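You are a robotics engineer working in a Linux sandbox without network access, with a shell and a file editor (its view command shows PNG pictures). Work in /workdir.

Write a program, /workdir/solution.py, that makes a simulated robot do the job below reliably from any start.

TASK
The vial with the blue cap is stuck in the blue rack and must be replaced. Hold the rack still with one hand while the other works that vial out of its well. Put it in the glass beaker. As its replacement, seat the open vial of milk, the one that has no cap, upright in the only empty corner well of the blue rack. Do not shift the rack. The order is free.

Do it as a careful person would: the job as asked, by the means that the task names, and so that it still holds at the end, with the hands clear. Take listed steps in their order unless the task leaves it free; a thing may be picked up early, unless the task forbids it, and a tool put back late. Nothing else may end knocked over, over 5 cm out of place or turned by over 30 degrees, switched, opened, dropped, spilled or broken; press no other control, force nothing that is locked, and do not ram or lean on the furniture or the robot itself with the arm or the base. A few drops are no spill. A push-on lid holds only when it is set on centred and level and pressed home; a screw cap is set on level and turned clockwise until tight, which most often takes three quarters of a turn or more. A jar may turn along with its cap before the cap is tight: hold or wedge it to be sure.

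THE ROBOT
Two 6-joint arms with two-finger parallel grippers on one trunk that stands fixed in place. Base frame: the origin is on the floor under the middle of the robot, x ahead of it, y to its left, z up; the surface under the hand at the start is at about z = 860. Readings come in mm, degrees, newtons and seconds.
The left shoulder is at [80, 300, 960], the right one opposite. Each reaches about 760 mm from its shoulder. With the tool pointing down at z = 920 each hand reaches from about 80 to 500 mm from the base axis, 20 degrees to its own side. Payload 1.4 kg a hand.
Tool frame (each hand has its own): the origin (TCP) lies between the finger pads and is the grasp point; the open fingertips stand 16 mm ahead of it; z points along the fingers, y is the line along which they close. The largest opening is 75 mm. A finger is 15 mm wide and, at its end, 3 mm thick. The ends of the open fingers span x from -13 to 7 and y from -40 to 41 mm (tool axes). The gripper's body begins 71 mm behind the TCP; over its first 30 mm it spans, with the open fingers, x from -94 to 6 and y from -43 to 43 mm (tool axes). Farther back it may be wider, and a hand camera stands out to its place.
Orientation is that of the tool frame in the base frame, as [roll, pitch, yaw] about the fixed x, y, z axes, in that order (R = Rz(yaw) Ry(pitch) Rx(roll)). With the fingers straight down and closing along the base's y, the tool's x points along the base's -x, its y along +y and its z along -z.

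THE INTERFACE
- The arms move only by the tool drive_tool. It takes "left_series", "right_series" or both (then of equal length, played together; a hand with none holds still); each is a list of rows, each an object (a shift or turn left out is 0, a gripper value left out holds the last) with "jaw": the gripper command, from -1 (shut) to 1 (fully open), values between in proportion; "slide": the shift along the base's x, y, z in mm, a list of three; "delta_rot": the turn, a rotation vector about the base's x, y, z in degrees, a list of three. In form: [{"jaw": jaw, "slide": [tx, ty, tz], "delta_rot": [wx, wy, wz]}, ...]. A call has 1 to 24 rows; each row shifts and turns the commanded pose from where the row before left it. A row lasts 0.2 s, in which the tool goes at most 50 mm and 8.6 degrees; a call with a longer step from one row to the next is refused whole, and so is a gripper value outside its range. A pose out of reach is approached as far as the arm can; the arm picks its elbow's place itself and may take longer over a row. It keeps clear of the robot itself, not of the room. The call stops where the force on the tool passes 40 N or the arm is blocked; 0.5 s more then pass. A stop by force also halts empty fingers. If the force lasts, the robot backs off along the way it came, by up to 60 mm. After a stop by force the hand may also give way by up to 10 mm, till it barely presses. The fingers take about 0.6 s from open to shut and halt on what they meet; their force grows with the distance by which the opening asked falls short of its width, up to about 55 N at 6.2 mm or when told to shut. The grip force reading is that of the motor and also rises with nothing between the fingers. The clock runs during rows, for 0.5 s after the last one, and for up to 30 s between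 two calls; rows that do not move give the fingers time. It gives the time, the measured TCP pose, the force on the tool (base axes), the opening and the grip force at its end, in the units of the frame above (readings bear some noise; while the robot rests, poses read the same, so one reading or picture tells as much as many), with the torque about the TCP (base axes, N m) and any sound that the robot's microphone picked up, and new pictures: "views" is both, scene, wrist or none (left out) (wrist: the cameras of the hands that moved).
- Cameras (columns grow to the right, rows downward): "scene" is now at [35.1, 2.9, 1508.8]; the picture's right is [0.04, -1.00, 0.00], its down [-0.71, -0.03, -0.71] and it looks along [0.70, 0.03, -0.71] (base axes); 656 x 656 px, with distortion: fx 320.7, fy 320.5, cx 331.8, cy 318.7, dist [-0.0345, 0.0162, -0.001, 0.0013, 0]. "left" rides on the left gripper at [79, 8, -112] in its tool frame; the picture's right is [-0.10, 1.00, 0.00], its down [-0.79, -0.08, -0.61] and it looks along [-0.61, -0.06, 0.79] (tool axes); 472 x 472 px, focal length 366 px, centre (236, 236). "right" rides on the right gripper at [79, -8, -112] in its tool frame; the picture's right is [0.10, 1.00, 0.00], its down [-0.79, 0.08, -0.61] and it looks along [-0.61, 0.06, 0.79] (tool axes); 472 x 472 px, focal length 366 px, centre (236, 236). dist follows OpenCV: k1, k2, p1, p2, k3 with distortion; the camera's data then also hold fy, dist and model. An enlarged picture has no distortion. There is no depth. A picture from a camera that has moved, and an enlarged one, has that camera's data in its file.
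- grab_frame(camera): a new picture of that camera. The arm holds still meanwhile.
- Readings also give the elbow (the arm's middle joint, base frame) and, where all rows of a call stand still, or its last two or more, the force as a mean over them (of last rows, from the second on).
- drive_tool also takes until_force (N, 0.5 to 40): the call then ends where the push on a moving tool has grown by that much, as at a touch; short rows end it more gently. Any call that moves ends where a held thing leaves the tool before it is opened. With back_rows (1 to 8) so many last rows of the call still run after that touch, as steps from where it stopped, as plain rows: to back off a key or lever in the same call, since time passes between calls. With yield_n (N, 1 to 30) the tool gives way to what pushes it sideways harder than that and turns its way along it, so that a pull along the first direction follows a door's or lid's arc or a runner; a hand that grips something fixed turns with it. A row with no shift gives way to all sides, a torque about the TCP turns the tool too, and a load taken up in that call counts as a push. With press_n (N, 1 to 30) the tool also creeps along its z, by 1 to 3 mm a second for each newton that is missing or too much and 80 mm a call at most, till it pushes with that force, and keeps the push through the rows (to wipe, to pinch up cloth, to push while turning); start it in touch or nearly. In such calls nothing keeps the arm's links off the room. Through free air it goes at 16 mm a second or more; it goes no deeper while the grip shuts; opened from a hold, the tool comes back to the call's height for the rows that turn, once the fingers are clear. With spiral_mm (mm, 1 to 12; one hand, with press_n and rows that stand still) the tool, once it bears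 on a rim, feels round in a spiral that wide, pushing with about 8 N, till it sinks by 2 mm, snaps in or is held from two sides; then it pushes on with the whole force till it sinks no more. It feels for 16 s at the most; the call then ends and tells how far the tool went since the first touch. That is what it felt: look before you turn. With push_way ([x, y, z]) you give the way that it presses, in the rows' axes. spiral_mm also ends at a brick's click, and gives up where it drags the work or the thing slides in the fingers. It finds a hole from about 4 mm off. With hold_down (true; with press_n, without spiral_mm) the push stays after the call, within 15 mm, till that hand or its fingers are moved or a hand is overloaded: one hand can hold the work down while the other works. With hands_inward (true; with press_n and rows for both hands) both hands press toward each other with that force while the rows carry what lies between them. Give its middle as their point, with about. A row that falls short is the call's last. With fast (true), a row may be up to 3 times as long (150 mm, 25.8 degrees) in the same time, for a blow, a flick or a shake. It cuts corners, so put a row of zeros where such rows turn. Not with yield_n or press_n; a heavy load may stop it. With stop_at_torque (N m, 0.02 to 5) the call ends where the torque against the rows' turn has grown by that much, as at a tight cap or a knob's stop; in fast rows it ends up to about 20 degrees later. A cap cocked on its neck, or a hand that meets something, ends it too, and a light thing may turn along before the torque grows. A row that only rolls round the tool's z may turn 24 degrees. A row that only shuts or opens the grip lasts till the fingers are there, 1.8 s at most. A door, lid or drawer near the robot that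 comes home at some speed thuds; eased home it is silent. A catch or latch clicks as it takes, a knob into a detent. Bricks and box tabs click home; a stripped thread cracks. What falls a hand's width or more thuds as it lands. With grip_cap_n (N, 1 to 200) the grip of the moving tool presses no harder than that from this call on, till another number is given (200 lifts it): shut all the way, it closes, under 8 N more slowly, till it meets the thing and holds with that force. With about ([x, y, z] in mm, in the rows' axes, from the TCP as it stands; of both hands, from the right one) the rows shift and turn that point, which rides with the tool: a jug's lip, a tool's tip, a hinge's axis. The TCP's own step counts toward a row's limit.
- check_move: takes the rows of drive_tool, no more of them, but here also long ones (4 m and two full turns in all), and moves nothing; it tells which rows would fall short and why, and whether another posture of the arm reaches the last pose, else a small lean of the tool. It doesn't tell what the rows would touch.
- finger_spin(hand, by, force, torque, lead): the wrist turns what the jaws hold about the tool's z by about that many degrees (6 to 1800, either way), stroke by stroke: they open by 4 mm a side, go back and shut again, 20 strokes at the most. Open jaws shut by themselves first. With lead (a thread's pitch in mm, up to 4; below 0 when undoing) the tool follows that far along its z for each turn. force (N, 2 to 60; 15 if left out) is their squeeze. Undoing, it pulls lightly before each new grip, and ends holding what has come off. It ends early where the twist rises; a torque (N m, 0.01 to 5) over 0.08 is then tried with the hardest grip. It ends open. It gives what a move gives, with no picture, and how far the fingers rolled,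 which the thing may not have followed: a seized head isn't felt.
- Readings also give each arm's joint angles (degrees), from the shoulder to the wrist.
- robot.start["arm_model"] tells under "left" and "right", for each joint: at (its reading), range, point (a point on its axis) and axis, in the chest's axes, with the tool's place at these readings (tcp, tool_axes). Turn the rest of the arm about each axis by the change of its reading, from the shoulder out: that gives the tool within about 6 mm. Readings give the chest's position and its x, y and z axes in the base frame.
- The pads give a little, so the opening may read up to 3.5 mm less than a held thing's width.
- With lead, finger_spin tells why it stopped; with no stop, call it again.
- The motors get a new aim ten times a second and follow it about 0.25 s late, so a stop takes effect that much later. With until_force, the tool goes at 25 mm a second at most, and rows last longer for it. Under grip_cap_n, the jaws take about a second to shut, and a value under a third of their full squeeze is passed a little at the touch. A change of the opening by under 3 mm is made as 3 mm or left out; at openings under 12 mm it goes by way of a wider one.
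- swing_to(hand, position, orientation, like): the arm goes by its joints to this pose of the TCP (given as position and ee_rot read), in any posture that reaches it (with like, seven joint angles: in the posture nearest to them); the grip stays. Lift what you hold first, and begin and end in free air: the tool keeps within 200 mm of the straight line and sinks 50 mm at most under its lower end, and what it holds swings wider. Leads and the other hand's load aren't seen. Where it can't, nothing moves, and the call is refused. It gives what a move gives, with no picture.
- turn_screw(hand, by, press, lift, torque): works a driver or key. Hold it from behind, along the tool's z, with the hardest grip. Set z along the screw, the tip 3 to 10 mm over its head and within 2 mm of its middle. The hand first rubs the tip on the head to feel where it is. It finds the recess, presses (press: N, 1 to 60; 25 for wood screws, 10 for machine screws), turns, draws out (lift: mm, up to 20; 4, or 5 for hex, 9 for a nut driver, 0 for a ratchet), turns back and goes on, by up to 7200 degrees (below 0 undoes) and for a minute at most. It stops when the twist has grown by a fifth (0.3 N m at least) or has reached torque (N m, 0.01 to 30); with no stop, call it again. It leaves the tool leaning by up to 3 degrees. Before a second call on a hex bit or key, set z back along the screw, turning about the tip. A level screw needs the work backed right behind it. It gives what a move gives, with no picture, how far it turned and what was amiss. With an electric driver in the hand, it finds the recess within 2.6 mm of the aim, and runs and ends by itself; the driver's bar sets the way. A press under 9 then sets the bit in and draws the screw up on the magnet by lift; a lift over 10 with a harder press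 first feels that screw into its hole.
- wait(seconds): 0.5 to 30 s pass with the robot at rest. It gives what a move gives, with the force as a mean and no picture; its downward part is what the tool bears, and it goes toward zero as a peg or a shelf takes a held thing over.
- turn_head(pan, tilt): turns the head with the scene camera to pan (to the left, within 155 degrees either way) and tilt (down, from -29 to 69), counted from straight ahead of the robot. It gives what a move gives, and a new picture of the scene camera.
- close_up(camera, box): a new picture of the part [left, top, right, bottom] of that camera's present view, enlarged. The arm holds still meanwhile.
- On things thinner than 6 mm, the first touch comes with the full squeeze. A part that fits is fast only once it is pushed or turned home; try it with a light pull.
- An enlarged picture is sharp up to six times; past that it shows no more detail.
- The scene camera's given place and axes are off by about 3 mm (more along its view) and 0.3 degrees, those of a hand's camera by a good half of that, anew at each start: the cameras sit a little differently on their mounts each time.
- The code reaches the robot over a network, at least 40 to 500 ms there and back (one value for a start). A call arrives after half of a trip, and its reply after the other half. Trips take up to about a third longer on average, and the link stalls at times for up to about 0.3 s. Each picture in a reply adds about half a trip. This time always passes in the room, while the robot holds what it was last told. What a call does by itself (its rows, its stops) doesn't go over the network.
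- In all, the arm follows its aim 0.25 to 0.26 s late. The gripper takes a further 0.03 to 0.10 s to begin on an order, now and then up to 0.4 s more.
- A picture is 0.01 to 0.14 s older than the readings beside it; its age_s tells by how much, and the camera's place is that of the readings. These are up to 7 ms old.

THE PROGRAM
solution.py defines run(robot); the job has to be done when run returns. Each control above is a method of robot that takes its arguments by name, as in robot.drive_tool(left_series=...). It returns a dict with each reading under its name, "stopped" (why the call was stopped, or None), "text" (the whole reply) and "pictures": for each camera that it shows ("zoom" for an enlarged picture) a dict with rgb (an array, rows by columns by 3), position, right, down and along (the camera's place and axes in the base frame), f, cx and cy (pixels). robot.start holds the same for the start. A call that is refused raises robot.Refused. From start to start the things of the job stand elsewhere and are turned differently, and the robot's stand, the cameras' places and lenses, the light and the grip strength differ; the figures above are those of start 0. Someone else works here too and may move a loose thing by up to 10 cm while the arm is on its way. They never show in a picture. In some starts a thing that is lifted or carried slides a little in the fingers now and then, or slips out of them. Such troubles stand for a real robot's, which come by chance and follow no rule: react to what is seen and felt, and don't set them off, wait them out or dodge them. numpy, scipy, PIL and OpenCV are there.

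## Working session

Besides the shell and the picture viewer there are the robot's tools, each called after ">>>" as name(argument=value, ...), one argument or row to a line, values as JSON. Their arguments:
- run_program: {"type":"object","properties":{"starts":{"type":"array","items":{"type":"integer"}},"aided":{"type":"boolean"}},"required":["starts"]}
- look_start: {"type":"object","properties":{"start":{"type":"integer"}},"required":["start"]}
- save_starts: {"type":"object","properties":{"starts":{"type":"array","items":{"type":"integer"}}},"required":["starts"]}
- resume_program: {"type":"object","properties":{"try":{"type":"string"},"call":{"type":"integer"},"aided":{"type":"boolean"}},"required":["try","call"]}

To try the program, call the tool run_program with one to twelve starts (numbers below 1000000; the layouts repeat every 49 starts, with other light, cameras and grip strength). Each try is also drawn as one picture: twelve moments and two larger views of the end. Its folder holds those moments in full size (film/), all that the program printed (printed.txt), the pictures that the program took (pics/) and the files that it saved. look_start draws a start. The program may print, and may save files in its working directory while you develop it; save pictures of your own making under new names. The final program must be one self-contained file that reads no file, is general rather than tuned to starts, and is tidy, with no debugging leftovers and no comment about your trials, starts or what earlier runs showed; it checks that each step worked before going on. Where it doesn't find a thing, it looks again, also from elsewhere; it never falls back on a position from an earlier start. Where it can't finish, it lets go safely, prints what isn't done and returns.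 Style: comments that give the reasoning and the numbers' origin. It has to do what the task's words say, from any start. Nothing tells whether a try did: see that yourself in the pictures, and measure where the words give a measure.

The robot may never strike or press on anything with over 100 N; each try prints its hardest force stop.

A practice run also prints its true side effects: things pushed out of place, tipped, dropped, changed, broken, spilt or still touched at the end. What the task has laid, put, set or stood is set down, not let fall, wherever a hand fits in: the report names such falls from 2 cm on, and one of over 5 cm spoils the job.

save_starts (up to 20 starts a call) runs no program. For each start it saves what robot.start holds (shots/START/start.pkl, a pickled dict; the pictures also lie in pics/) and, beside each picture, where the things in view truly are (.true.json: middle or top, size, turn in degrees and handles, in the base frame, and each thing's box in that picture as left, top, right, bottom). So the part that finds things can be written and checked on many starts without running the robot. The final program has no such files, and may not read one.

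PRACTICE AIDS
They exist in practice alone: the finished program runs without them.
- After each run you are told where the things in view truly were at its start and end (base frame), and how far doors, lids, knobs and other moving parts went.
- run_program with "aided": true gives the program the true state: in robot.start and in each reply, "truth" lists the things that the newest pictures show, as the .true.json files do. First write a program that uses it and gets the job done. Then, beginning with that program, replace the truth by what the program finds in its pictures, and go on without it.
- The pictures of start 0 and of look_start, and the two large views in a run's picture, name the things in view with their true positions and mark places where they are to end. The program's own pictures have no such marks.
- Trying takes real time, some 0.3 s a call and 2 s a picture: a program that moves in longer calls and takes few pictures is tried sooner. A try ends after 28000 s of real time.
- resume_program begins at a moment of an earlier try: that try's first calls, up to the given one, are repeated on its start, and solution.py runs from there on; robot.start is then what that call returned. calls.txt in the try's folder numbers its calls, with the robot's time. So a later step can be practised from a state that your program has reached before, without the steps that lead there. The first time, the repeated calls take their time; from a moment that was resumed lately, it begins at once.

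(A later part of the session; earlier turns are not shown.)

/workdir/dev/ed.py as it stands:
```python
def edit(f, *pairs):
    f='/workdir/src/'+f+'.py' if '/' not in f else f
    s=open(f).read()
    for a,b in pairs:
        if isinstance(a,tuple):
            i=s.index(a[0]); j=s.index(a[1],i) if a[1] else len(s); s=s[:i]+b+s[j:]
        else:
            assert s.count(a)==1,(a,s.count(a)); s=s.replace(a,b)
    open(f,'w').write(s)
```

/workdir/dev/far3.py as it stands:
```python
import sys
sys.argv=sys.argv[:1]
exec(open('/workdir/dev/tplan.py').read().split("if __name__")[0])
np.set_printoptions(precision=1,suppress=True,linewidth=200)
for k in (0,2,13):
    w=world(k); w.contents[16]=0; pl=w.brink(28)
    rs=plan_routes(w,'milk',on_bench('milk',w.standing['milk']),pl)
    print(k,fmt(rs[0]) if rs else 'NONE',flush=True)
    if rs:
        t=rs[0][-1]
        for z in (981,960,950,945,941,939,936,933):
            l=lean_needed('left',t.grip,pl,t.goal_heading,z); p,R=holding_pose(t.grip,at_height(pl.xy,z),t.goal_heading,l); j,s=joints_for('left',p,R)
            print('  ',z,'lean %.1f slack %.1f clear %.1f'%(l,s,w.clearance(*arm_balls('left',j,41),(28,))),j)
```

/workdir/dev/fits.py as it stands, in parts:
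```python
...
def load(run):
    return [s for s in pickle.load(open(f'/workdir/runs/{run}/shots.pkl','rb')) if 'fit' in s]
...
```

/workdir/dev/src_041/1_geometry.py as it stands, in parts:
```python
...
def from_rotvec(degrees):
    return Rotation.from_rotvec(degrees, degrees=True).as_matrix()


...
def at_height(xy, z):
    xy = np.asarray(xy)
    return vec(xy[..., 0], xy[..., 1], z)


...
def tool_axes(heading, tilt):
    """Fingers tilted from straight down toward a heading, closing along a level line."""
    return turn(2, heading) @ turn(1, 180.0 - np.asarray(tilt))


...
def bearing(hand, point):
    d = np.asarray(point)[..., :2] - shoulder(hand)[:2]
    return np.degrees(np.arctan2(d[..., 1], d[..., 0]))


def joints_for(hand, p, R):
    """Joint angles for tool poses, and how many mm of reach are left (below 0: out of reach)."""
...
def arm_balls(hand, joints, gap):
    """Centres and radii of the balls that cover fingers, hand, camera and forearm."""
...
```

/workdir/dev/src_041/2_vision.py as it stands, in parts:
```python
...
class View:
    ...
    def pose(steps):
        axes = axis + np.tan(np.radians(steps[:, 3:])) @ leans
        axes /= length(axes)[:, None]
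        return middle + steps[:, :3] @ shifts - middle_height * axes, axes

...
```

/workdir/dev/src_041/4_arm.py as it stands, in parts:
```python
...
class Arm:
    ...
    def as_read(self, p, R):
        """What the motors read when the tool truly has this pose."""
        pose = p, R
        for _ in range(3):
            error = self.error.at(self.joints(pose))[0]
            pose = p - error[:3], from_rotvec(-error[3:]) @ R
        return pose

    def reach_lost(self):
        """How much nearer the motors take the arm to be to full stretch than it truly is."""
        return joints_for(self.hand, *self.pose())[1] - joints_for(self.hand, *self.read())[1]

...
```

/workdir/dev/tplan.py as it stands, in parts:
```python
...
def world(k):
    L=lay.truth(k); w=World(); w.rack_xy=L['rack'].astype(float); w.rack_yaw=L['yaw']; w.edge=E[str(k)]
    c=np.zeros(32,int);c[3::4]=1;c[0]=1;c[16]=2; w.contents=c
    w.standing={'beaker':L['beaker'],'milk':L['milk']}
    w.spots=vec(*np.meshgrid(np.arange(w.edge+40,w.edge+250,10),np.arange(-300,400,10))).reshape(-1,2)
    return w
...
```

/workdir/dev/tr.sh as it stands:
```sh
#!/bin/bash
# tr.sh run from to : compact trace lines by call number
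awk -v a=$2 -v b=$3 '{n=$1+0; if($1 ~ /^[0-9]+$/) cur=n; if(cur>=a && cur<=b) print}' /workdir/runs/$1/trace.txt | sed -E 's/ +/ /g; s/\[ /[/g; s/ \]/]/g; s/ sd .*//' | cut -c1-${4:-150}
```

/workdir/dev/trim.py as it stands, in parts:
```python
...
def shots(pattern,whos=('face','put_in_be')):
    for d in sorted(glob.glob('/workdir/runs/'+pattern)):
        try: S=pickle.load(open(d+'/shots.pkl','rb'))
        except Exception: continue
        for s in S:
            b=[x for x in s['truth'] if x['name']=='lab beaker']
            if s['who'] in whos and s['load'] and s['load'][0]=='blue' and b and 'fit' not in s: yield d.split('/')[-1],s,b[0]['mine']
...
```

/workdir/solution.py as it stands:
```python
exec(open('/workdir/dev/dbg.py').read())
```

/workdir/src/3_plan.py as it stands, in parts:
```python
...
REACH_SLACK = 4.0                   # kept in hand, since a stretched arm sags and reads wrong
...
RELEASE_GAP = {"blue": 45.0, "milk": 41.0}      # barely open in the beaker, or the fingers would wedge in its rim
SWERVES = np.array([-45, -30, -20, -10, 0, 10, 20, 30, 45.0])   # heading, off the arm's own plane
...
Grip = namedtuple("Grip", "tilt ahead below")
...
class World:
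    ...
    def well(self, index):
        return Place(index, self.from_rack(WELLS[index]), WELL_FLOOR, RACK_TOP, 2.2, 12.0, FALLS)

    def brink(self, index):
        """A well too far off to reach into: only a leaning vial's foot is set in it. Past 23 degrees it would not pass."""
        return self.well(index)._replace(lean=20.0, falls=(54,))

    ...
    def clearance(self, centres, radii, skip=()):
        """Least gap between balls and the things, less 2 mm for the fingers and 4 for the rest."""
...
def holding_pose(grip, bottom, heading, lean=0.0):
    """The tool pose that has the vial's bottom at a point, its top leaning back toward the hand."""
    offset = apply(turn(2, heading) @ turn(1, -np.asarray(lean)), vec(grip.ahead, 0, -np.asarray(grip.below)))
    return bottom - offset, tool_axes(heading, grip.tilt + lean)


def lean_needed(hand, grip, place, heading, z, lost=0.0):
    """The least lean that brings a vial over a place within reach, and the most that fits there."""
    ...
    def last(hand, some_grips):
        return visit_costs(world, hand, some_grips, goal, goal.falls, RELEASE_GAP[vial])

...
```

>>> run_program(
  starts=[0],
  aided=true,
)

```text
start 0: the program ran to its end; ended at 201 s after 108 calls; force stops 0; side effects: none; picture: runs/042_start0/film.png
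truly, at the start (base frame, mm): sample rack middle [634.0, 187.0, 903.0], turned 16.0 degrees; lab beaker middle [514.0, -64.0, 907.0], turned -163.0 degrees; spare vial middle [530.0, -209.0, 898.0], turned -66.0 degrees; sample vial middle [460.0, 210.0, 923.0], turned 106.0 degrees; vial cap middle [460.0, 210.0, 958.0], turned 106.0 degrees; vial cap middle [505.0, 223.0, 958.0], turned 106.0 degrees; vial cap middle [549.0, 235.0, 958.0], turned 106.0 degrees; sample vial middle [497.0, 77.0, 923.0], turned 106.0 degrees; vial cap middle [593.0, 247.0, 958.0], turned 106.0 degrees; vial cap middle [497.0, 77.0, 958.0], turned 106.0 degrees; vial cap middle [638.0, 260.0, 958.0], turned 106.0 degrees; right bench drawer middle [552.0, -13.0, 718.0], slid to 0.0 (shut 0.0, open 360.0); mixer switch middle [698.0, -90.0, 896.0], turned to 0.0 degrees (shut 0.0, open 60.0); vortex mixer plug middle [778.0, -318.0, 935.0], turned 180.0 degrees; vial cap middle [682.0, 272.0, 958.0], turned 106.0 degrees; vortex mixer cord middle [793.0, -227.0, 870.0]
truly, at the end (base frame, mm): sample rack middle [634.0, 187.0, 903.0], turned 16.0 degrees; lab beaker middle [514.0, -64.0, 907.0], turned -163.0 degrees; spare vial middle [530.0, -209.0, 898.0], turned -66.0 degrees; vial cap middle [460.0, 210.0, 958.0], turned 106.0 degrees; vial cap middle [505.0, 223.0, 958.0], turned 106.0 degrees; sample vial middle [460.0, 210.0, 923.0], turned 106.0 degrees; vial cap middle [549.0, 235.0, 958.0], turned 106.0 degrees; vial cap middle [593.0, 247.0, 958.0], turned 106.0 degrees; right bay front latch middle [692.0, 575.0, 984.0], turned to 90.0 degrees (shut 0.0, open 90.0); vial cap middle [638.0, 260.0, 958.0], turned 106.0 degrees
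truly, parts that move: right bench drawer slides from 0 (shut) to 360 (open) mm: 0 at the start, 0 to 0 on the way, 0 at the end; mixer switch turns from 0 (shut) to 60 (open) degrees: 0 at the start, 0 to 0 on the way, 0 at the end; right bay front latch turns from 0 (shut) to 90 (open) degrees: 90 at the start, 90 to 90 on the way, 90 at the end; mixer cup slides from 0 (shut) to 4 (open) mm: -0 at the start, -0 to -0 on the way, -0 at the end
10> plan_routes NONE
10> plan_routes NONE
Setback: no hand can bring the vial of milk to its place.
13> plan_routes NONE
13> plan_routes NONE
Setback: no hand can bring the vial of milk to its place.
16> plan_routes NONE
16> plan_routes NONE
Setback: no hand can bring the vial of milk to its place.
19> plan_routes NONE
19> plan_routes NONE
Setback: no hand can bring the vial of milk to its place.
22> plan_routes NONE
22> plan_routes NONE
Setback: no hand can bring the vial of milk to its place.
25> plan_routes NONE
25> plan_routes NONE
Setback: no hand can bring the vial of milk to its place.
28> plan_routes NONE
28> plan_routes NONE
Setback: no hand can bring the vial of milk to its place.
31> plan_routes NONE
31> plan_routes NONE
Setback: no hand can bring the vial of milk to its place.
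34> plan_routes L t54 a6 b80 s+0/+0 f18 c59
34> plan_hold c53 [-92. -46.] t62.0
34> plan_hold c27 [-138.    0.] t46.0
Not done: the vial of milk is not in the corner well.
```

```bash
cd /workdir/dev; cat > e1.py <<'E'
from ed import edit
edit('3_plan',
("def strain(self, hand, p, R, gap, skip=()):","def strain(self, hand, p, R, gap, skip=(), dare=0.0):"),
("ok = slack >= REACH_SLACK - 0.01","slack = slack + dare\n        ok = slack >= REACH_SLACK - 0.01"),
("joints[ok], gap), skip)\n","joints[ok], gap), skip) + dare\n"),
("R[:, :, :n], gap, skip)\n    way","R[:, :, :n], gap, skip, dare)\n    way"),
("25.0), gap, skip)","25.0), gap, skip, dare)"),
("2 * CAP_R, skip) +","2 * CAP_R, skip, dare) +"),
("    n = len(falls)\n","    n, dare = len(falls), 3.0 * (place.lean > 12)\n"),
)
E
python3 e1.py; cd ..; python3 dev/far3.py | grep -v "^  "; grep -n "rack\b\|plan" runs/042_start0/trace.txt | head -5; python3 - <<'E'
import pickle
S=pickle.load(open('/workdir/runs/042_start0/shots.pkl','rb')); print([s['rack'][:2] for s in S[:6]])
E
```

```text
0 R t40 a5 o15 s+0/+0 f0 c1 > L t54 a6 o12 s+0/+0 f54 c159
2 L t71 a11 o15 s+0/+30 f54 c167
13 L t68 a7 o15 s+0/+0 f54 c99
12:10> plan_routes NONE
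13:10> plan_routes NONE
20:13> plan_routes NONE
21:13> plan_routes NONE
28:16> plan_routes NONE
[(None, None), (None, None), (array([642.39537206, 188.09197053]), np.float64(15.583607817090293)), (array([642.50748731, 188.09949869]), np.float64(15.613855042848792)), (array([642.50748731, 188.09949869]), np.float64(15.613855042848792)), (array([642.50748731, 188.09949869]), np.float64(15.613855042848792))]
```

>>> run_program(
  starts=[0],
  aided=true,
)

```text
start 0: the program ran to its end; ended at 201 s after 108 calls; force stops 0; side effects: none; picture: runs/043_start0/film.png
truly, at the start (base frame, mm): sample rack middle [634.0, 187.0, 903.0], turned 16.0 degrees; lab beaker middle [514.0, -64.0, 907.0], turned -163.0 degrees; spare vial middle [530.0, -209.0, 898.0], turned -66.0 degrees; sample vial middle [460.0, 210.0, 923.0], turned 106.0 degrees; vial cap middle [460.0, 210.0, 958.0], turned 106.0 degrees; vial cap middle [505.0, 223.0, 958.0], turned 106.0 degrees; vial cap middle [549.0, 235.0, 958.0], turned 106.0 degrees; sample vial middle [497.0, 77.0, 923.0], turned 106.0 degrees; vial cap middle [593.0, 247.0, 958.0], turned 106.0 degrees; vial cap middle [497.0, 77.0, 958.0], turned 106.0 degrees; vial cap middle [638.0, 260.0, 958.0], turned 106.0 degrees; right bench drawer middle [552.0, -13.0, 718.0], slid to 0.0 (shut 0.0, open 360.0); mixer switch middle [698.0, -90.0, 896.0], turned to 0.0 degrees (shut 0.0, open 60.0); vortex mixer plug middle [778.0, -318.0, 935.0], turned 180.0 degrees; vial cap middle [682.0, 272.0, 958.0], turned 106.0 degrees; vortex mixer cord middle [793.0, -227.0, 870.0]
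truly, at the end (base frame, mm): sample rack middle [634.0, 187.0, 903.0], turned 16.0 degrees; lab beaker middle [514.0, -64.0, 907.0], turned -163.0 degrees; spare vial middle [530.0, -209.0, 898.0], turned -66.0 degrees; vial cap middle [460.0, 210.0, 958.0], turned 106.0 degrees; vial cap middle [505.0, 223.0, 958.0], turned 106.0 degrees; sample vial middle [460.0, 210.0, 923.0], turned 106.0 degrees; vial cap middle [549.0, 235.0, 958.0], turned 106.0 degrees; vial cap middle [593.0, 247.0, 958.0], turned 106.0 degrees; right bay front latch middle [692.0, 575.0, 984.0], turned to 90.0 degrees (shut 0.0, open 90.0); vial cap middle [638.0, 260.0, 958.0], turned 106.0 degrees
truly, parts that move: right bench drawer slides from 0 (shut) to 360 (open) mm: 0 at the start, 0 to 0 on the way, 0 at the end; mixer switch turns from 0 (shut) to 60 (open) degrees: 0 at the start, 0 to 0 on the way, 0 at the end; right bay front latch turns from 0 (shut) to 90 (open) degrees: 90 at the start, 90 to 90 on the way, 90 at the end; mixer cup slides from 0 (shut) to 4 (open) mm: -0 at the start, -0 to -0 on the way, -0 at the end
10> plan_routes NONE
10> plan_routes NONE
Setback: no hand can bring the vial of milk to its place.
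13> plan_routes NONE
13> plan_routes NONE
Setback: no hand can bring the vial of milk to its place.
16> plan_routes NONE
16> plan_routes NONE
Setback: no hand can bring the vial of milk to its place.
19> plan_routes NONE
19> plan_routes NONE
Setback: no hand can bring the vial of milk to its place.
22> plan_routes NONE
22> plan_routes NONE
Setback: no hand can bring the vial of milk to its place.
25> plan_routes NONE
25> plan_routes NONE
Setback: no hand can bring the vial of milk to its place.
28> plan_routes NONE
28> plan_routes NONE
Setback: no hand can bring the vial of milk to its place.
31> plan_routes NONE
31> plan_routes NONE
Setback: no hand can bring the vial of milk to its place.
34> plan_routes L t54 a6 b80 s+0/+0 f18 c59
34> plan_hold c53 [-92. -46.] t62.0
34> plan_hold c27 [-138.    0.] t46.0
Not done: the vial of milk is not in the corner well.
```

```bash
cd /workdir/dev; cp src_041/3_plan.py ../src/3_plan.py; cat > e1.py <<'E'
from ed import edit
edit('3_plan',
(("# A place where a vial can stand","# How a vial sits"),'''# A place where a vial can stand: its bottom's height there, the height of the rim round it, the
# sideways play for leaning the vial inside that rim, the most lean in it, and whether it is so far
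# off that the vial has to be tipped in.
Place = namedtuple("Place", "name xy floor mouth play lean far", defaults=(12.0, False))
'''),
("BENCH, BENCH, 0.0)","BENCH, BENCH, 0.0, 0.0)"),
("""WELL_FLOOR, RACK_TOP, 2.2)
""","""WELL_FLOOR, RACK_TOP, 2.2)

    def far_well(self, index):
        \"\"\"A vial of 35 mm passes a rim of 38 at any lean below 23 degrees.\"\"\"
        return self.well(index)._replace(lean=22.0, far=True)
"""),
("""    at_mouth = 12.0 if place.play else 0.0
""",""),
("VIAL_H))), at_mouth),","VIAL_H))), place.lean),"),
("np.minimum(at_mouth - 0.5 * depth, 28))","np.minimum(place.lean - 0.5 * depth, 28))"),
("(REACH_SLACK + 8 + lost - slack)","(REACH_SLACK + (0 if place.far else 8) + lost - slack)"),
("def grip_choices(vial):",'''def tipping_costs(world, hand, grips, place):
    """Like visit_costs for a well at the very end of the reach, which the head cannot judge to 10 mm."""
    grip = Grip(*(np.asarray(g)[:, None] for g in grips))
    headings = bearing(hand, place.xy) + SWERVES
    lean = STEEPEST - grip.tilt
    joints, slack = joints_for(hand, *holding_pose(grip, at_height(place.xy, place.mouth), headings, lean))
    clear = world.clearance(*arm_balls(hand, joints, RELEASE_GAP["milk"]), (place.name,))
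    cost = np.where((slack > -12) & (clear > -8) & (lean > 0) & (lean < place.lean), 150 - 6 * slack, np.inf)
    return cost.min(1), headings[cost.argmin(1)], np.full(len(cost), place.mouth - place.floor)


def grip_choices(vial, goal):'''),
("""else ((15, 19, 23, 27), VIAL_H)""","""else ((12, 15) if goal.far else (15, 19, 23, 27), VIAL_H)"""),
("= grip_choices(vial)","= grip_choices(vial, goal)"),
("""    def last(hand, some_grips):
""","""    def last(hand, some_grips):
        if goal.far:
            return tipping_costs(world, hand, some_grips, goal)
"""),
("SWERVES = ","STEEPEST = 75.0                     # tilt at which the hand's camera comes down on the rack, with a vial at its top\nSWERVES = "),
("> 70:       # a second","> 70 and not (goal.far and held):       # a second") if 0 else ("TILTS = np.r_","TILTS = np.r_"),
)
edit('5_job',("self.world.brink(","self.world.far_well("),("trip.goal.lean > 12","trip.goal.far"),
(("        grip = arm.grip()\n        R = tool_axes","    @staticmethod\n    def grasp"),'''        grip = arm.grip()
        lost = arm.reach_lost(*holding_pose(grip, at_height(place.xy, z), heading, lean_needed(arm.hand, grip, place, heading, z)))
        R = tool_axes(heading, grip.tilt + lean_needed(arm.hand, grip, place, heading, z, lost))
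        R = R @ from_rotvec(np.degrees(np.cross(arm.load.axis, UP @ tool_axes(0, grip.tilt))))
        return at_height(place.xy, z) - R @ arm.load.bottom, R

'''),
("arm.reach_lost(), arm.joints())  #DBG\n        arm.settle","arm.reach_lost(*arm.pose()), arm.joints())  #DBG\n        arm.settle"),
("arm.reach_lost(), arm.joints())  #DBG\n        arm.load","arm.reach_lost(*arm.pose()), arm.joints())  #DBG\n        arm.load"))
edit('4_arm',(("    def reach_lost","    def within_reach"),'''    def reach_lost(self, p, R):
        """How much nearer to full stretch the motors will take the arm to be at a pose than it seems."""
        return joints_for(self.hand, p, R)[1] - joints_for(self.hand, *self.as_read(p, R))[1]

'''))
E
python3 e1.py; cd ..; sed -i 's/w.brink/w.far_well/' dev/far3.py; python3 dev/far3.py
```

```text
0 R t40 a5 o15 s+0/+0 f0 c1 > L t54 a10 o15 s+0/+0 f56 c98
   981 lean 22.5 slack 3.8 clear 25.1 [-10.2  62.   13.8  27.7   0.   -0. ]
   960 lean 20.8 slack 3.7 clear 16.4 [-10.2  63.6  13.7  27.8   0.   -0. ]
   950 lean 20.1 slack 3.7 clear 8.7 [-10.2  64.4  13.8  27.8   0.    0. ]
   945 lean 19.7 slack 3.8 clear 4.8 [-10.2  64.7  13.9  27.7  -0.    0. ]
   941 lean 19.4 slack 3.9 clear 1.6 [-10.2  65.   14.   27.6   0.   -0. ]
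   939 lean 19.3 slack 3.9 clear 0.1 [-10.2  65.1  14.   27.6   0.   -0. ]
   936 lean 19.1 slack 3.8 clear -2.3 [-10.2  65.4  14.   27.5   0.   -0. ]
   933 lean 15.4 slack -11.8 clear 2.3 [-10.2  71.3   0.   39.3  -0.    0. ]
2 L t54 a10 o15 s+0/+0 f56 c136
   981 lean 23.6 slack 3.9 clear 28.9 [-14.6  62.4  14.   26.   -0.   -0. ]
   960 lean 21.9 slack 3.8 clear 13.1 [-14.6  64.   14.   26.1   0.    0. ]
   950 lean 21.1 slack 3.8 clear 5.4 [-14.6  64.8  14.   26.1  -0.    0. ]
   945 lean 20.8 slack 3.9 clear 1.5 [-14.6  65.2  14.1  26.   -0.    0. ]
   941 lean 20.5 slack 3.9 clear -1.6 [-14.6  65.4  14.2  25.9   0.    0. ]
   939 lean 20.3 slack 3.9 clear -3.2 [-14.6  65.6  14.2  25.9  -0.    0. ]
   936 lean 20.1 slack 3.9 clear -5.5 [-14.6  65.9  14.2  25.9  -0.    0. ]
   933 lean 15.4 slack -16.2 clear 1.0 [-14.6  71.5   0.   39.2   0.   -0. ]
13 L t54 a10 o15 s+0/+0 f56 c-106
   981 lean 15.1 slack 2.1 clear 30.0 [-14.9  59.7  10.4  40.8   0.   -0. ]
   960 lean 13.3 slack 2.3 clear 18.0 [-14.9  61.2  10.8  40.6  -0.    0. ]
   950 lean 12.5 slack 2.4 clear 11.2 [-14.9  61.9  11.1  40.5  -0.    0. ]
   945 lean 12.2 slack 2.5 clear 7.9 [-14.9  62.3  11.2  40.4  -0.   -0. ]
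   941 lean 11.9 slack 2.5 clear 5.5 [-14.9  62.6  11.3  40.3   0.   -0. ]
   939 lean 11.7 slack 2.5 clear 4.3 [-14.9  62.7  11.3  40.2  -0.   -0. ]
   936 lean 11.5 slack 2.5 clear 2.6 [-14.9  63.   11.4  40.2  -0.    0. ]
   933 lean 11.4 slack 3.0 clear 0.8 [-14.9  62.8  12.3  39.6  -0.    0. ]
```

>>> run_program(
  starts=[0],
  aided=true,
)

```text
start 0: the program ran to its end; ended at 191 s after 91 calls; force stops 0; side effects: rack tray5 is still touched; picture: runs/044_start0/film.png
truly, at the start (base frame, mm): sample rack middle [634.0, 187.0, 903.0], turned 16.0 degrees; lab beaker middle [514.0, -64.0, 907.0], turned -163.0 degrees; spare vial middle [530.0, -209.0, 898.0], turned -66.0 degrees; sample vial middle [460.0, 210.0, 923.0], turned 106.0 degrees; vial cap middle [460.0, 210.0, 958.0], turned 106.0 degrees; vial cap middle [505.0, 223.0, 958.0], turned 106.0 degrees; vial cap middle [549.0, 235.0, 958.0], turned 106.0 degrees; sample vial middle [497.0, 77.0, 923.0], turned 106.0 degrees; vial cap middle [593.0, 247.0, 958.0], turned 106.0 degrees; vial cap middle [497.0, 77.0, 958.0], turned 106.0 degrees; vial cap middle [638.0, 260.0, 958.0], turned 106.0 degrees; right bench drawer middle [552.0, -13.0, 718.0], slid to 0.0 (shut 0.0, open 360.0); mixer switch middle [698.0, -90.0, 896.0], turned to 0.0 degrees (shut 0.0, open 60.0); vortex mixer plug middle [778.0, -318.0, 935.0], turned 180.0 degrees; vial cap middle [682.0, 272.0, 958.0], turned 106.0 degrees; vortex mixer cord middle [793.0, -227.0, 870.0]
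truly, at the end (base frame, mm): sample rack middle [634.0, 187.0, 903.0], turned 16.0 degrees; lab beaker middle [514.0, -64.0, 907.0], turned -163.0 degrees; spare vial middle [806.0, 166.0, 923.0], turned -11.0 degrees; vial cap middle [675.0, 127.0, 958.0], turned 106.0 degrees; vial cap middle [638.0, 260.0, 958.0], turned 106.0 degrees; vial cap middle [593.0, 247.0, 958.0], turned 106.0 degrees; mixer cup middle [790.0, -60.0, 958.0], slid to -0.0 (shut 0.0, open 4.0); vial cap middle [549.0, 235.0, 958.0], turned 106.0 degrees; vortex mixer middle [778.0, -60.0, 903.0], turned -90.0 degrees; vial cap middle [505.0, 223.0, 958.0], turned 106.0 degrees; mixer switch middle [698.0, -90.0, 896.0], turned to 0.0 degrees (shut 0.0, open 60.0); vial cap middle [497.0, 77.0, 958.0], turned 106.0 degrees; sample vial middle [497.0, 77.0, 923.0], turned 106.0 degrees; vial cap middle [460.0, 210.0, 958.0], turned 106.0 degrees; sample vial middle [460.0, 210.0, 923.0], turned 106.0 degrees; kitchen scale middle [1038.0, -100.0, 869.0], turned -90.0 degrees
truly, parts that move: right bench drawer slides from 0 (shut) to 360 (open) mm: 0 at the start, 0 to 0 on the way, 0 at the end; mixer switch turns from 0 (shut) to 60 (open) degrees: 0 at the start, 0 to 0 on the way, 0 at the end; right bay front latch turns from 0 (shut) to 90 (open) degrees: 90 at the start, 90 to 90 on the way, 90 at the end; mixer cup slides from 0 (shut) to 4 (open) mm: -0 at the start, -0 to -0 on the way, -0 at the end; count button slides from 0 (shut) to 3 (open) mm: -0 at the start, -0 to -0 on the way, -0 at the end
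10> plan_routes NONE
10> plan_routes R t42 a5 b77 s+0/+0 f0 c1 > L t54 a10 b76 s+0/+0 f56 c144
52> plan_routes NONE
52> plan_routes L t54 a10 b76 s+0/+0 f56 c144
Grip(tilt=np.float64(57.39846275045963), ahead=np.float64(11.389975504244477), below=np.float64(76.86699290827805)) [815.9 165.1] 0.25078914430866917 
Grip(tilt=np.float64(55.76519557040652), ahead=np.float64(10.747175887333503), below=np.float64(76.86146636027033)) [815.9 165.1] 0.2470243688325695 [
Traceback (most recent call last):
  File "<string>", line 93, in run
  File "/workdir/src/5_job.py", line 538, in run
  File "/workdir/src/5_job.py", line 520, in work
  File "/workdir/src/5_job.py", line 505, in attempt
  File "/workdir/src/5_job.py", line 503, in <lambda>
  File "/workdir/src/5_job.py", line 494, in advance
  File "/workdir/src/5_job.py", line 440, in tip_in
SystemError
```

```bash
cd /workdir; dev/tr.sh 044_start0 52 95 175
```

```text
 52 head TRUE vial[683.3 128.2 885.] t0 beaker[522.3 -62.8] vial[454.3 2.2 860.] t0
 find_milk [451.9 -1.3] 1.00
52> plan_routes NONE
52> plan_routes L t54 a10 b76 s+0/+0 f56 c144
 53 109.9 L calibrate [585.3 199.8 1011.7] lag [-3.1 1.3 3.9] [-0.3 -0.1 0.1] F [-5 1 -2] gap 64.0 0
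 54 view calibrate TRUE vial[683.3 128.2 885.] t0 beaker[522.3 -62.8] vial[454.3 2.2 860.] t0
 54 learn left 296 err [2.6 3.2 0.4 -2.6 0.1 0.8] change [2.6 3.2 0.4 -2.6 0.1 0.8]
 55 117.5 L face [350.5 77.8 990.8] lag [2. -0.5 -0.3] [0.2 0.6 0.3] F [3 -1 2] gap 64.0 0
 56 view face TRUE vial[683.3 128.2 885.] t0 beaker[522.3 -62.8] vial[454.3 2.2 860.] t0
 56 fit milk [458.5 -3.2 859.9] moved [6.4 2.5 -0.1] lean [-0.2 -0.1] 0.29 ERR [6.4 -1.8 -0.1] tilt 0
 57 122.8 L pick_up [432.8 14.1 956.7] lag [-4. 0.8 -1.6] [0.6 0.8 0.2] F [-3 2 -1] gap 64.0 0
 58 view pick_up TRUE vial[683.3 128.2 885.] t0 beaker[522.3 -62.8] vial[454.3 2.2 860.] t0
 58 fit milk [458.4 -0.3 861.4] moved [-1.8 2.2 1.5] lean [0. 0.] 0.30 ERR [4.7 0.5 1.4] tilt 0
 59 127.1 L pick_up [445. 9.9 945.2] lag [-3.1 1.6 -0.6] [0.4 0.5 0.2] F [-4 3 0] gap 64.0 0
 60 129.3 L pick_up [447.1 7.2 940.3] lag [-4.3 1.4 -0.5] [0.4 0.5 0.1] F [-3 1 1] gap 64.0 0
 61 130.8 L pick_up [449.3 6.8 938.] lag [-4. 1.6 -1.] [0.3 0.4 0.1] F [-3 2 0] gap 64.0 0
 62 view pick_up TRUE vial[683.3 128.2 885.] t0 beaker[522.3 -62.8] vial[454.3 2.2 860.] t0
 62 fit milk [456.8 0.4 862.3] moved [-1.7 -0.4 0.9] lean [-0.2 0.3] 0.32 ERR [2.8 0.3 2.3] tilt 0
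 63 135.9 L grasp [450.8 5.5 939.2] lag [-2.5 0.3 0.2] [0.1 0.1 0.1] F [-4 2 1] gap 34.4 27
 64 140.5 L raise_to [452.5 5.6 1051.5] b[457.5 1.8 974.4] lag [-0.8 0.4 -10.2] [0.8 1. -0.] F [0 0 -4] gap 34.4 27
 65 fit milk [457.8 0.8 975.1] moved [0.8 -0.6 0.6] lean [-0.1 1.8] 0.38 ERR [2. 1.1 3.1] tilt 2
 66 147.2 L calibrate [596.7 198. 1069.6] b[592.6 197.9 992.9] lag [-2.4 -0.3 2.7] [-0.1 -0. -0.3] F [-2 0 -1] gap 34.4 27
 67 view calibrate TRUE vial[683.3 128.2 885.] t0 beaker[522.3 -62.8] vial[598.3 195.2 991.] t9
 67 learn left 119 err [2.4 1.4 0. -2.8 0. 0.1] change [-0.3 -1.9 -0.4 -0.2 -0. -0.3]
 68 fit milk [592.3 195.1 992.1] moved [0. -0.7 -0.4] lean [9.1 2.1] 0.59 ERR [0.1 0.3 0.6] tilt 9
 69 154.5 L tip_in [771.8 169. 1044.4] b[809.4 163.1 977.3] lag [-4.9 -1.8 -2.7] [0. 1.4 -0.1] F [-4 0 0] gap 34.4 27
 70 view tip_in TRUE vial[683.3 128.2 885.] t0 beaker[522.3 -62.8] vial[795.3 164.2 971.] t23
 71 fit milk [809.9 164.3 978.1] moved [-0.3 1.5 -0.4] lean [-21. -0.8] 0.26 ERR [0.5 2. 4.4] tilt 23
 72 159.9 L tip_in [778.1 171.4 1042.1] b[816.7 166.6 975.3] lag [-2.7 -1.1 3.5] [0.3 0.3 0.3] F [-8 2 0] gap 34.4 27
 73 162.1 L tip_in [779. 172.2 1035.] b[816.9 166.7 967.8] lag [-2. -0.1 2.6] [0.5 0.3 0.] F [3 -2 1] gap 34.4 27
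 74 view tip_in TRUE beaker[522.3 -62.8] vial[802.3 166.2 961.] t23
 75 fit milk [816.5 166.8 966.7] moved [-0.5 -0.1 -0.7] lean [-20.2 -0.2] 0.26 ERR [0.6 2. 3.2] tilt 23
Grip(tilt=np.float64(57.39846275045963), ahead=np.float64(11.389975504244477), below=np.float64(76.86699290827805)) [815.9 165.1] 0.25078914430866917 [-11.3 64.1 13.7 24.6 2.9
 76 167.2 L tip_in [779.9 171.5 1018.7] b[815.8 165.9 950.1] lag [-1.6 0.2 -5.1] [0.4 0.8 0.1] F [4 -1 1] gap 34.4 27
 77 168.7 L tip_in [780. 171.5 1021.4] b[815.9 165.7 952.8] lag [-1.4 0.6 -4.3] [0.4 0.9 0.1] F [-5 0 -1] gap 34.4 27
 78 view tip_in TRUE beaker[522.3 -62.8] vial[803.3 166.2 947.] t22
 79 fit milk [817.2 164.6 953.9] moved [1.3 -0.9 0.8] lean [-20.7 0.8] 0.27 ERR [0.2 1.4 4.3] tilt 22
 80 173.2 L lower [780.2 170. 1014.1] b[817. 163.3 946.1] lag [-0.7 -0.5 -7.9] [0.1 0.9 -0.2] F [-7 2 -3] gap 34.4 27
 81 174.7 L lower [780.3 171.5 1012.6] b[816.6 165.3 944.3] lag [-0.5 0.6 -5.9] [-0.1 0.9 -0.] F [-11 2 -1] gap 34.4 27
 82 176.2 L lower [779.7 170.5 1013.1] b[815.9 164.6 944.7] lag [-1. 0.1 -1.7] [-0.1 0.8 -0.1] F [0 0 0] gap 34.4 27
 83 177.9 L lower [779.2 170.2 1011.9] b[815.6 164.3 943.6] lag [-1.6 -0.4 0.9] [-0.2 0.5 -0.2] F [13 -3 4] gap 34.4 27
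 84 179.4 L lower [779.2 170.5 1012.7] b[816.2 164.5 944.7] lag [-2.2 -0.4 5.4] [-0.4 -0.3 -0.2] F [10 -1 4] gap 34.4 27
 85 181.0 L lower [779.7 170.9 1011.8] b[816.2 165.1 943.6] lag [-2.2 -0.1 8.] [-0.5 -0.4 -0.2] F [4 -1 3] gap 34.4 27
 86 182.5 L lower [780.5 170.9 1010.6] b[816.7 165.6 942.1] lag [-1.6 -0. 10.4] [-0.4 -0.4 0.2] F [-2 2 3] gap 34.4 27
 87 184.0 L lower [780. 171. 1011.1] b[816.5 165.5 942.8] lag [-1.9 0.2 14.7] [-0.4 -0.9 0.2] F [-6 1 1] gap 34.4 27
 88 185.6 L lower [780.1 171.3 1011.4] b[816.7 165.8 943.2] lag [-1.8 0.7 18.6] [-0.4 -1.3 0.3] F [2 -1 6] gap 34.4 26
 89 view tip_in TRUE beaker[522.3 -62.8] vial[803.3 168.2 937.] t22
Grip(tilt=np.float64(55.76519557040652), ahead=np.float64(10.747175887333503), below=np.float64(76.86146636027033)) [815.9 165.1] 0.2470243688325695 [-11.5 65.1 15.6 23.5 3.7 
 90 188.8 L tip_in [780.8 170.8 1010.7] lag [-1.1 0.1 17.9] [-0.4 -1. 0.2] F [-1 0 3] gap 41.4 0
 91 view tip_in TRUE beaker[522.3 -62.8] vial[814.3 167.2 885.] t0
Traceback (most recent call last):
 File "<string>", line 93, in run
 File "/workdir/src/5_job.py", line 538, in run
 undone = Job(robot).work()
 File "/workdir/src/5_job.py", line 520, in work
 self.attempt(self.advance, vial)
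 ~~~~~~~~~~~~^^^^^^^^^^^^^^^^^^^^
 File "/workdir/src/5_job.py", line 505, in attempt
 action()
 ~~~~~~^^
 File "/workdir/src/5_job.py", line 503, in <lambda>
 for action in (lambda: step(*arguments), self.withdraw, self.withdraw, self.look_round):
 ~~~~^^^^^^^^^^^^
 File "/workdir/src/5_job.py", line 494, in advance
 leave(arm, trip.goal, trip.goal_heading)
 ~~~~~^^^^^^^^^^^^^^^^^^^^^^^^^^^^^^^^^^^
 File "/workdir/src/5_job.py", line 440, in tip_in
 raise SystemError #DBG
 ^^^^^^^^^^^^^^^^^
SystemError
```

```bash
cd /workdir; cat > dev/x_tip.py <<'E'
import numpy as np
np.set_printoptions(precision=1,suppress=True,linewidth=200)
H='left'
def show(r,tag=''):
    T=r.get('truth') or []; p=np.array(r[H+'_position']); o=''
    ts=[x for x in T if x['name']=='spare vial' and 'centre' in x]
    if ts:
        t=min(ts,key=lambda x:np.linalg.norm(np.subtract(x['centre'],p))); a=np.radians(t['tilt'])
        o='%s t%s foot%s'%(t['centre'],t['tilt'],np.array(t['centre'])+38*np.array([np.sin(a)*.985,-np.sin(a)*.174,-np.cos(a)])-[807.7,164.5,941])
    print(tag,p,o,r.get('heard') or '',r['stopped'] or '')
def go(robot,rows,tag='',**k):
    r=robot.drive_tool(**{H+'_series':rows},views='wrist',**k); show(r,tag); return r
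def run(robot):
    go(robot,[{'slide':list(np.array(OFF)/6)}]*6+[{}],'off')
    go(robot,[{'jaw':2*41/75-1},{},{},{}],'open')
    go(robot,[{},{},{}],'wait')
E
echo "OFF=[-3,4,-3];exec(open('/workdir/dev/x_tip.py').read())" > solution.py
```

```text
(no output)
```

>>> resume_program(
  try="044_start0",
  call=79,
  aided=true,
)

```text
start 0: the program ran to its end; ended at 179 s after 3 calls; force stops 0; side effects: rack tray5 is still touched; picture: runs/045_start0/film.png
truly, at the start (base frame, mm): sample rack middle [634.0, 187.0, 903.0], turned 16.0 degrees; lab beaker middle [514.0, -64.0, 907.0], turned -163.0 degrees; spare vial middle [530.0, -209.0, 898.0], turned -66.0 degrees; sample vial middle [460.0, 210.0, 923.0], turned 106.0 degrees; vial cap middle [460.0, 210.0, 958.0], turned 106.0 degrees; vial cap middle [505.0, 223.0, 958.0], turned 106.0 degrees; vial cap middle [549.0, 235.0, 958.0], turned 106.0 degrees; sample vial middle [497.0, 77.0, 923.0], turned 106.0 degrees; vial cap middle [593.0, 247.0, 958.0], turned 106.0 degrees; vial cap middle [497.0, 77.0, 958.0], turned 106.0 degrees; vial cap middle [638.0, 260.0, 958.0], turned 106.0 degrees; right bench drawer middle [552.0, -13.0, 718.0], slid to 0.0 (shut 0.0, open 360.0); mixer switch middle [698.0, -90.0, 896.0], turned to 0.0 degrees (shut 0.0, open 60.0); vortex mixer plug middle [778.0, -318.0, 935.0], turned 180.0 degrees; vial cap middle [682.0, 272.0, 958.0], turned 106.0 degrees; vortex mixer cord middle [793.0, -227.0, 870.0]
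truly, at the end (base frame, mm): sample rack middle [634.0, 187.0, 903.0], turned 16.0 degrees; lab beaker middle [514.0, -64.0, 907.0], turned -163.0 degrees; spare vial middle [809.0, 167.0, 923.0], turned -4.0 degrees; vial cap middle [675.0, 127.0, 958.0], turned 106.0 degrees; vial cap middle [638.0, 260.0, 958.0], turned 106.0 degrees; vial cap middle [593.0, 247.0, 958.0], turned 106.0 degrees; mixer cup middle [790.0, -60.0, 958.0], slid to -0.0 (shut 0.0, open 4.0); vial cap middle [549.0, 235.0, 958.0], turned 106.0 degrees; vortex mixer middle [778.0, -60.0, 903.0], turned -90.0 degrees; vial cap middle [505.0, 223.0, 958.0], turned 106.0 degrees; mixer switch middle [698.0, -90.0, 896.0], turned to 0.0 degrees (shut 0.0, open 60.0); vial cap middle [497.0, 77.0, 958.0], turned 106.0 degrees; sample vial middle [497.0, 77.0, 923.0], turned 106.0 degrees; vial cap middle [460.0, 210.0, 958.0], turned 106.0 degrees; sample vial middle [460.0, 210.0, 923.0], turned 106.0 degrees; kitchen scale middle [1038.0, -100.0, 869.0], turned -90.0 degrees
truly, parts that move: right bench drawer slides from 0 (shut) to 360 (open) mm: 0 at the start, 0 to 0 on the way, 0 at the end; mixer switch turns from 0 (shut) to 60 (open) degrees: 0 at the start, 0 to 0 on the way, 0 at the end; right bay front latch turns from 0 (shut) to 90 (open) degrees: 90 at the start, 90 to 90 on the way, 90 at the end; mixer cup slides from 0 (shut) to 4 (open) mm: -0 at the start, -0 to -0 on the way, -0 at the end; count button slides from 0 (shut) to 3 (open) mm: -0 at the start, -0 to -0 on the way, -0 at the end
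off [ 776.5  167.4 1012.9] [793.0, 166.0, 977.0] t22 foot[-0.7 -1.   0.8]  
open [ 776.3  166.  1012.5] [809.0, 167.0, 923.0] t0 foot[  1.3   2.5 -56. ]  
wait [ 776.3  166.  1012.5] [809.0, 167.0, 923.0] t0 foot[  1.3   2.5 -56. ]
```

```bash
cd /workdir; echo "OFF=[0,6,2];exec(open('/workdir/dev/x_tip.py').read())" > solution.py
```

```text
(no output)
```

>>> resume_program(
  try="044_start0",
  call=79,
  aided=true,
)

```text
start 0: the program ran to its end; ended at 177 s after 3 calls; force stops 0; side effects: none; picture: runs/046_start0/film.png
truly, at the start (base frame, mm): sample rack middle [634.0, 187.0, 903.0], turned 16.0 degrees; lab beaker middle [514.0, -64.0, 907.0], turned -163.0 degrees; spare vial middle [530.0, -209.0, 898.0], turned -66.0 degrees; sample vial middle [460.0, 210.0, 923.0], turned 106.0 degrees; vial cap middle [460.0, 210.0, 958.0], turned 106.0 degrees; vial cap middle [505.0, 223.0, 958.0], turned 106.0 degrees; vial cap middle [549.0, 235.0, 958.0], turned 106.0 degrees; sample vial middle [497.0, 77.0, 923.0], turned 106.0 degrees; vial cap middle [593.0, 247.0, 958.0], turned 106.0 degrees; vial cap middle [497.0, 77.0, 958.0], turned 106.0 degrees; vial cap middle [638.0, 260.0, 958.0], turned 106.0 degrees; right bench drawer middle [552.0, -13.0, 718.0], slid to 0.0 (shut 0.0, open 360.0); mixer switch middle [698.0, -90.0, 896.0], turned to 0.0 degrees (shut 0.0, open 60.0); vortex mixer plug middle [778.0, -318.0, 935.0], turned 180.0 degrees; vial cap middle [682.0, 272.0, 958.0], turned 106.0 degrees; vortex mixer cord middle [793.0, -227.0, 870.0]
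truly, at the end (base frame, mm): sample rack middle [634.0, 187.0, 903.0], turned 16.0 degrees; lab beaker middle [514.0, -64.0, 907.0], turned -163.0 degrees; spare vial middle [810.0, 163.0, 923.0], turned -9.0 degrees; vial cap middle [675.0, 127.0, 958.0], turned 106.0 degrees; vial cap middle [638.0, 260.0, 958.0], turned 106.0 degrees; vial cap middle [593.0, 247.0, 958.0], turned 106.0 degrees; mixer cup middle [790.0, -60.0, 958.0], slid to -0.0 (shut 0.0, open 4.0); vial cap middle [549.0, 235.0, 958.0], turned 106.0 degrees; vortex mixer middle [778.0, -60.0, 903.0], turned -90.0 degrees; vial cap middle [505.0, 223.0, 958.0], turned 106.0 degrees; vial cap middle [497.0, 77.0, 958.0], turned 106.0 degrees; mixer switch middle [698.0, -90.0, 896.0], turned to 0.0 degrees (shut 0.0, open 60.0); sample vial middle [497.0, 77.0, 923.0], turned 106.0 degrees; vial cap middle [460.0, 210.0, 958.0], turned 106.0 degrees; sample vial middle [460.0, 210.0, 923.0], turned 106.0 degrees; kitchen scale middle [1038.0, -100.0, 869.0], turned -90.0 degrees
truly, parts that move: right bench drawer slides from 0 (shut) to 360 (open) mm: 0 at the start, 0 to 0 on the way, 0 at the end; mixer switch turns from 0 (shut) to 60 (open) degrees: 0 at the start, 0 to 0 on the way, 0 at the end; mixer cup slides from 0 (shut) to 4 (open) mm: -0 at the start, -0 to -0 on the way, -0 at the end
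off [ 778.6  170.6 1021. ] [795.0, 169.0, 985.0] t22 foot[1.3 2.  8.8]  
open [ 778.8  170.3 1017.4] [810.0, 163.0, 923.0] t0 foot[  2.3  -1.5 -56. ]  
wait [ 778.8  170.4 1017.5] [810.0, 163.0, 923.0] t0 foot[  2.3  -1.5 -56. ]
```

```bash
cd /workdir; echo "OFF=[-6,-9,0];exec(open('/workdir/dev/x_tip.py').read())" > solution.py
```

```text
(no output)
```

>>> resume_program(
  try="044_start0",
  call=79,
  aided=true,
)

```text
start 0: the program ran to its end; ended at 178 s after 3 calls; force stops 0; side effects: none; picture: runs/047_start0/film.png
truly, at the start (base frame, mm): sample rack middle [634.0, 187.0, 903.0], turned 16.0 degrees; lab beaker middle [514.0, -64.0, 907.0], turned -163.0 degrees; spare vial middle [530.0, -209.0, 898.0], turned -66.0 degrees; sample vial middle [460.0, 210.0, 923.0], turned 106.0 degrees; vial cap middle [460.0, 210.0, 958.0], turned 106.0 degrees; vial cap middle [505.0, 223.0, 958.0], turned 106.0 degrees; vial cap middle [549.0, 235.0, 958.0], turned 106.0 degrees; sample vial middle [497.0, 77.0, 923.0], turned 106.0 degrees; vial cap middle [593.0, 247.0, 958.0], turned 106.0 degrees; vial cap middle [497.0, 77.0, 958.0], turned 106.0 degrees; vial cap middle [638.0, 260.0, 958.0], turned 106.0 degrees; right bench drawer middle [552.0, -13.0, 718.0], slid to 0.0 (shut 0.0, open 360.0); mixer switch middle [698.0, -90.0, 896.0], turned to 0.0 degrees (shut 0.0, open 60.0); vortex mixer plug middle [778.0, -318.0, 935.0], turned 180.0 degrees; vial cap middle [682.0, 272.0, 958.0], turned 106.0 degrees; vortex mixer cord middle [793.0, -227.0, 870.0]
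truly, at the end (base frame, mm): sample rack middle [634.0, 187.0, 903.0], turned 16.0 degrees; lab beaker middle [514.0, -64.0, 907.0], turned -163.0 degrees; spare vial middle [806.0, 162.0, 923.0], turned -13.0 degrees; vial cap middle [675.0, 127.0, 958.0], turned 106.0 degrees; vial cap middle [638.0, 260.0, 958.0], turned 106.0 degrees; vial cap middle [593.0, 247.0, 958.0], turned 106.0 degrees; mixer cup middle [790.0, -60.0, 958.0], slid to -0.0 (shut 0.0, open 4.0); vial cap middle [549.0, 235.0, 958.0], turned 106.0 degrees; vortex mixer middle [778.0, -60.0, 903.0], turned -90.0 degrees; vial cap middle [505.0, 223.0, 958.0], turned 106.0 degrees; mixer switch middle [698.0, -90.0, 896.0], turned to 0.0 degrees (shut 0.0, open 60.0); vial cap middle [497.0, 77.0, 958.0], turned 106.0 degrees; sample vial middle [497.0, 77.0, 923.0], turned 106.0 degrees; vial cap middle [460.0, 210.0, 958.0], turned 106.0 degrees; sample vial middle [460.0, 210.0, 923.0], turned 106.0 degrees; kitchen scale middle [1038.0, -100.0, 869.0], turned -90.0 degrees
truly, parts that move: right bench drawer slides from 0 (shut) to 360 (open) mm: 0 at the start, 0 to 0 on the way, 0 at the end; mixer switch turns from 0 (shut) to 60 (open) degrees: 0 at the start, 0 to 0 on the way, 0 at the end; mixer cup slides from 0 (shut) to 4 (open) mm: -0 at the start, -0 to -0 on the way, -0 at the end
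off [ 775.2  160.8 1013.1] [793.0, 163.0, 976.0] t22 foot[-0.7 -4.  -0.2]  
open [ 775.5  161.9 1012.3] [806.0, 162.0, 923.0] t0 foot[ -1.7  -2.5 -56. ]  
wait [ 775.5  161.8 1012.4] [806.0, 162.0, 923.0] t0 foot[ -1.7  -2.5 -56. ]
```

```bash
cd /workdir; echo "OFF=[-11,-12,5];exec(open('/workdir/dev/x_tip.py').read())" > solution.py
```

```text
(no output)
```

>>> resume_program(
  try="044_start0",
  call=79,
  aided=true,
)

```text
start 0: the program ran to its end; ended at 178 s after 3 calls; force stops 0; side effects: none; picture: runs/048_start0/film.png
truly, at the start (base frame, mm): sample rack middle [634.0, 187.0, 903.0], turned 16.0 degrees; lab beaker middle [514.0, -64.0, 907.0], turned -163.0 degrees; spare vial middle [530.0, -209.0, 898.0], turned -66.0 degrees; sample vial middle [460.0, 210.0, 923.0], turned 106.0 degrees; vial cap middle [460.0, 210.0, 958.0], turned 106.0 degrees; vial cap middle [505.0, 223.0, 958.0], turned 106.0 degrees; vial cap middle [549.0, 235.0, 958.0], turned 106.0 degrees; sample vial middle [497.0, 77.0, 923.0], turned 106.0 degrees; vial cap middle [593.0, 247.0, 958.0], turned 106.0 degrees; vial cap middle [497.0, 77.0, 958.0], turned 106.0 degrees; vial cap middle [638.0, 260.0, 958.0], turned 106.0 degrees; right bench drawer middle [552.0, -13.0, 718.0], slid to 0.0 (shut 0.0, open 360.0); mixer switch middle [698.0, -90.0, 896.0], turned to 0.0 degrees (shut 0.0, open 60.0); vortex mixer plug middle [778.0, -318.0, 935.0], turned 180.0 degrees; vial cap middle [682.0, 272.0, 958.0], turned 106.0 degrees; vortex mixer cord middle [793.0, -227.0, 870.0]
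truly, at the end (base frame, mm): sample rack middle [634.0, 187.0, 903.0], turned 16.0 degrees; lab beaker middle [514.0, -64.0, 907.0], turned -163.0 degrees; spare vial middle [810.0, 164.0, 923.0], turned -6.0 degrees; vial cap middle [675.0, 127.0, 958.0], turned 106.0 degrees; vial cap middle [638.0, 260.0, 958.0], turned 106.0 degrees; vial cap middle [593.0, 247.0, 958.0], turned 106.0 degrees; mixer cup middle [790.0, -60.0, 958.0], slid to -0.0 (shut 0.0, open 4.0); vial cap middle [549.0, 235.0, 958.0], turned 106.0 degrees; vortex mixer middle [778.0, -60.0, 903.0], turned -90.0 degrees; vial cap middle [505.0, 223.0, 958.0], turned 106.0 degrees; vial cap middle [497.0, 77.0, 958.0], turned 106.0 degrees; mixer switch middle [698.0, -90.0, 896.0], turned to 0.0 degrees (shut 0.0, open 60.0); sample vial middle [497.0, 77.0, 923.0], turned 106.0 degrees; vial cap middle [460.0, 210.0, 958.0], turned 106.0 degrees; sample vial middle [460.0, 210.0, 923.0], turned 106.0 degrees; kitchen scale middle [1038.0, -100.0, 869.0], turned -90.0 degrees
truly, parts that move: right bench drawer slides from 0 (shut) to 360 (open) mm: 0 at the start, 0 to 0 on the way, 0 at the end; mixer switch turns from 0 (shut) to 60 (open) degrees: 0 at the start, 0 to 0 on the way, 0 at the end; mixer cup slides from 0 (shut) to 4 (open) mm: -0 at the start, -0 to -0 on the way, -0 at the end
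off [ 772.3  161.9 1013.9] [791.0, 165.0, 977.0] t24 foot[-1.5 -2.2  1.3]  
open [ 772.6  163.2 1012.8] [810.0, 164.0, 923.0] t0 foot[  2.3  -0.5 -56. ]  
wait [ 772.6  163.2 1012.8] [810.0, 164.0, 923.0] t0 foot[  2.3  -0.5 -56. ]
```

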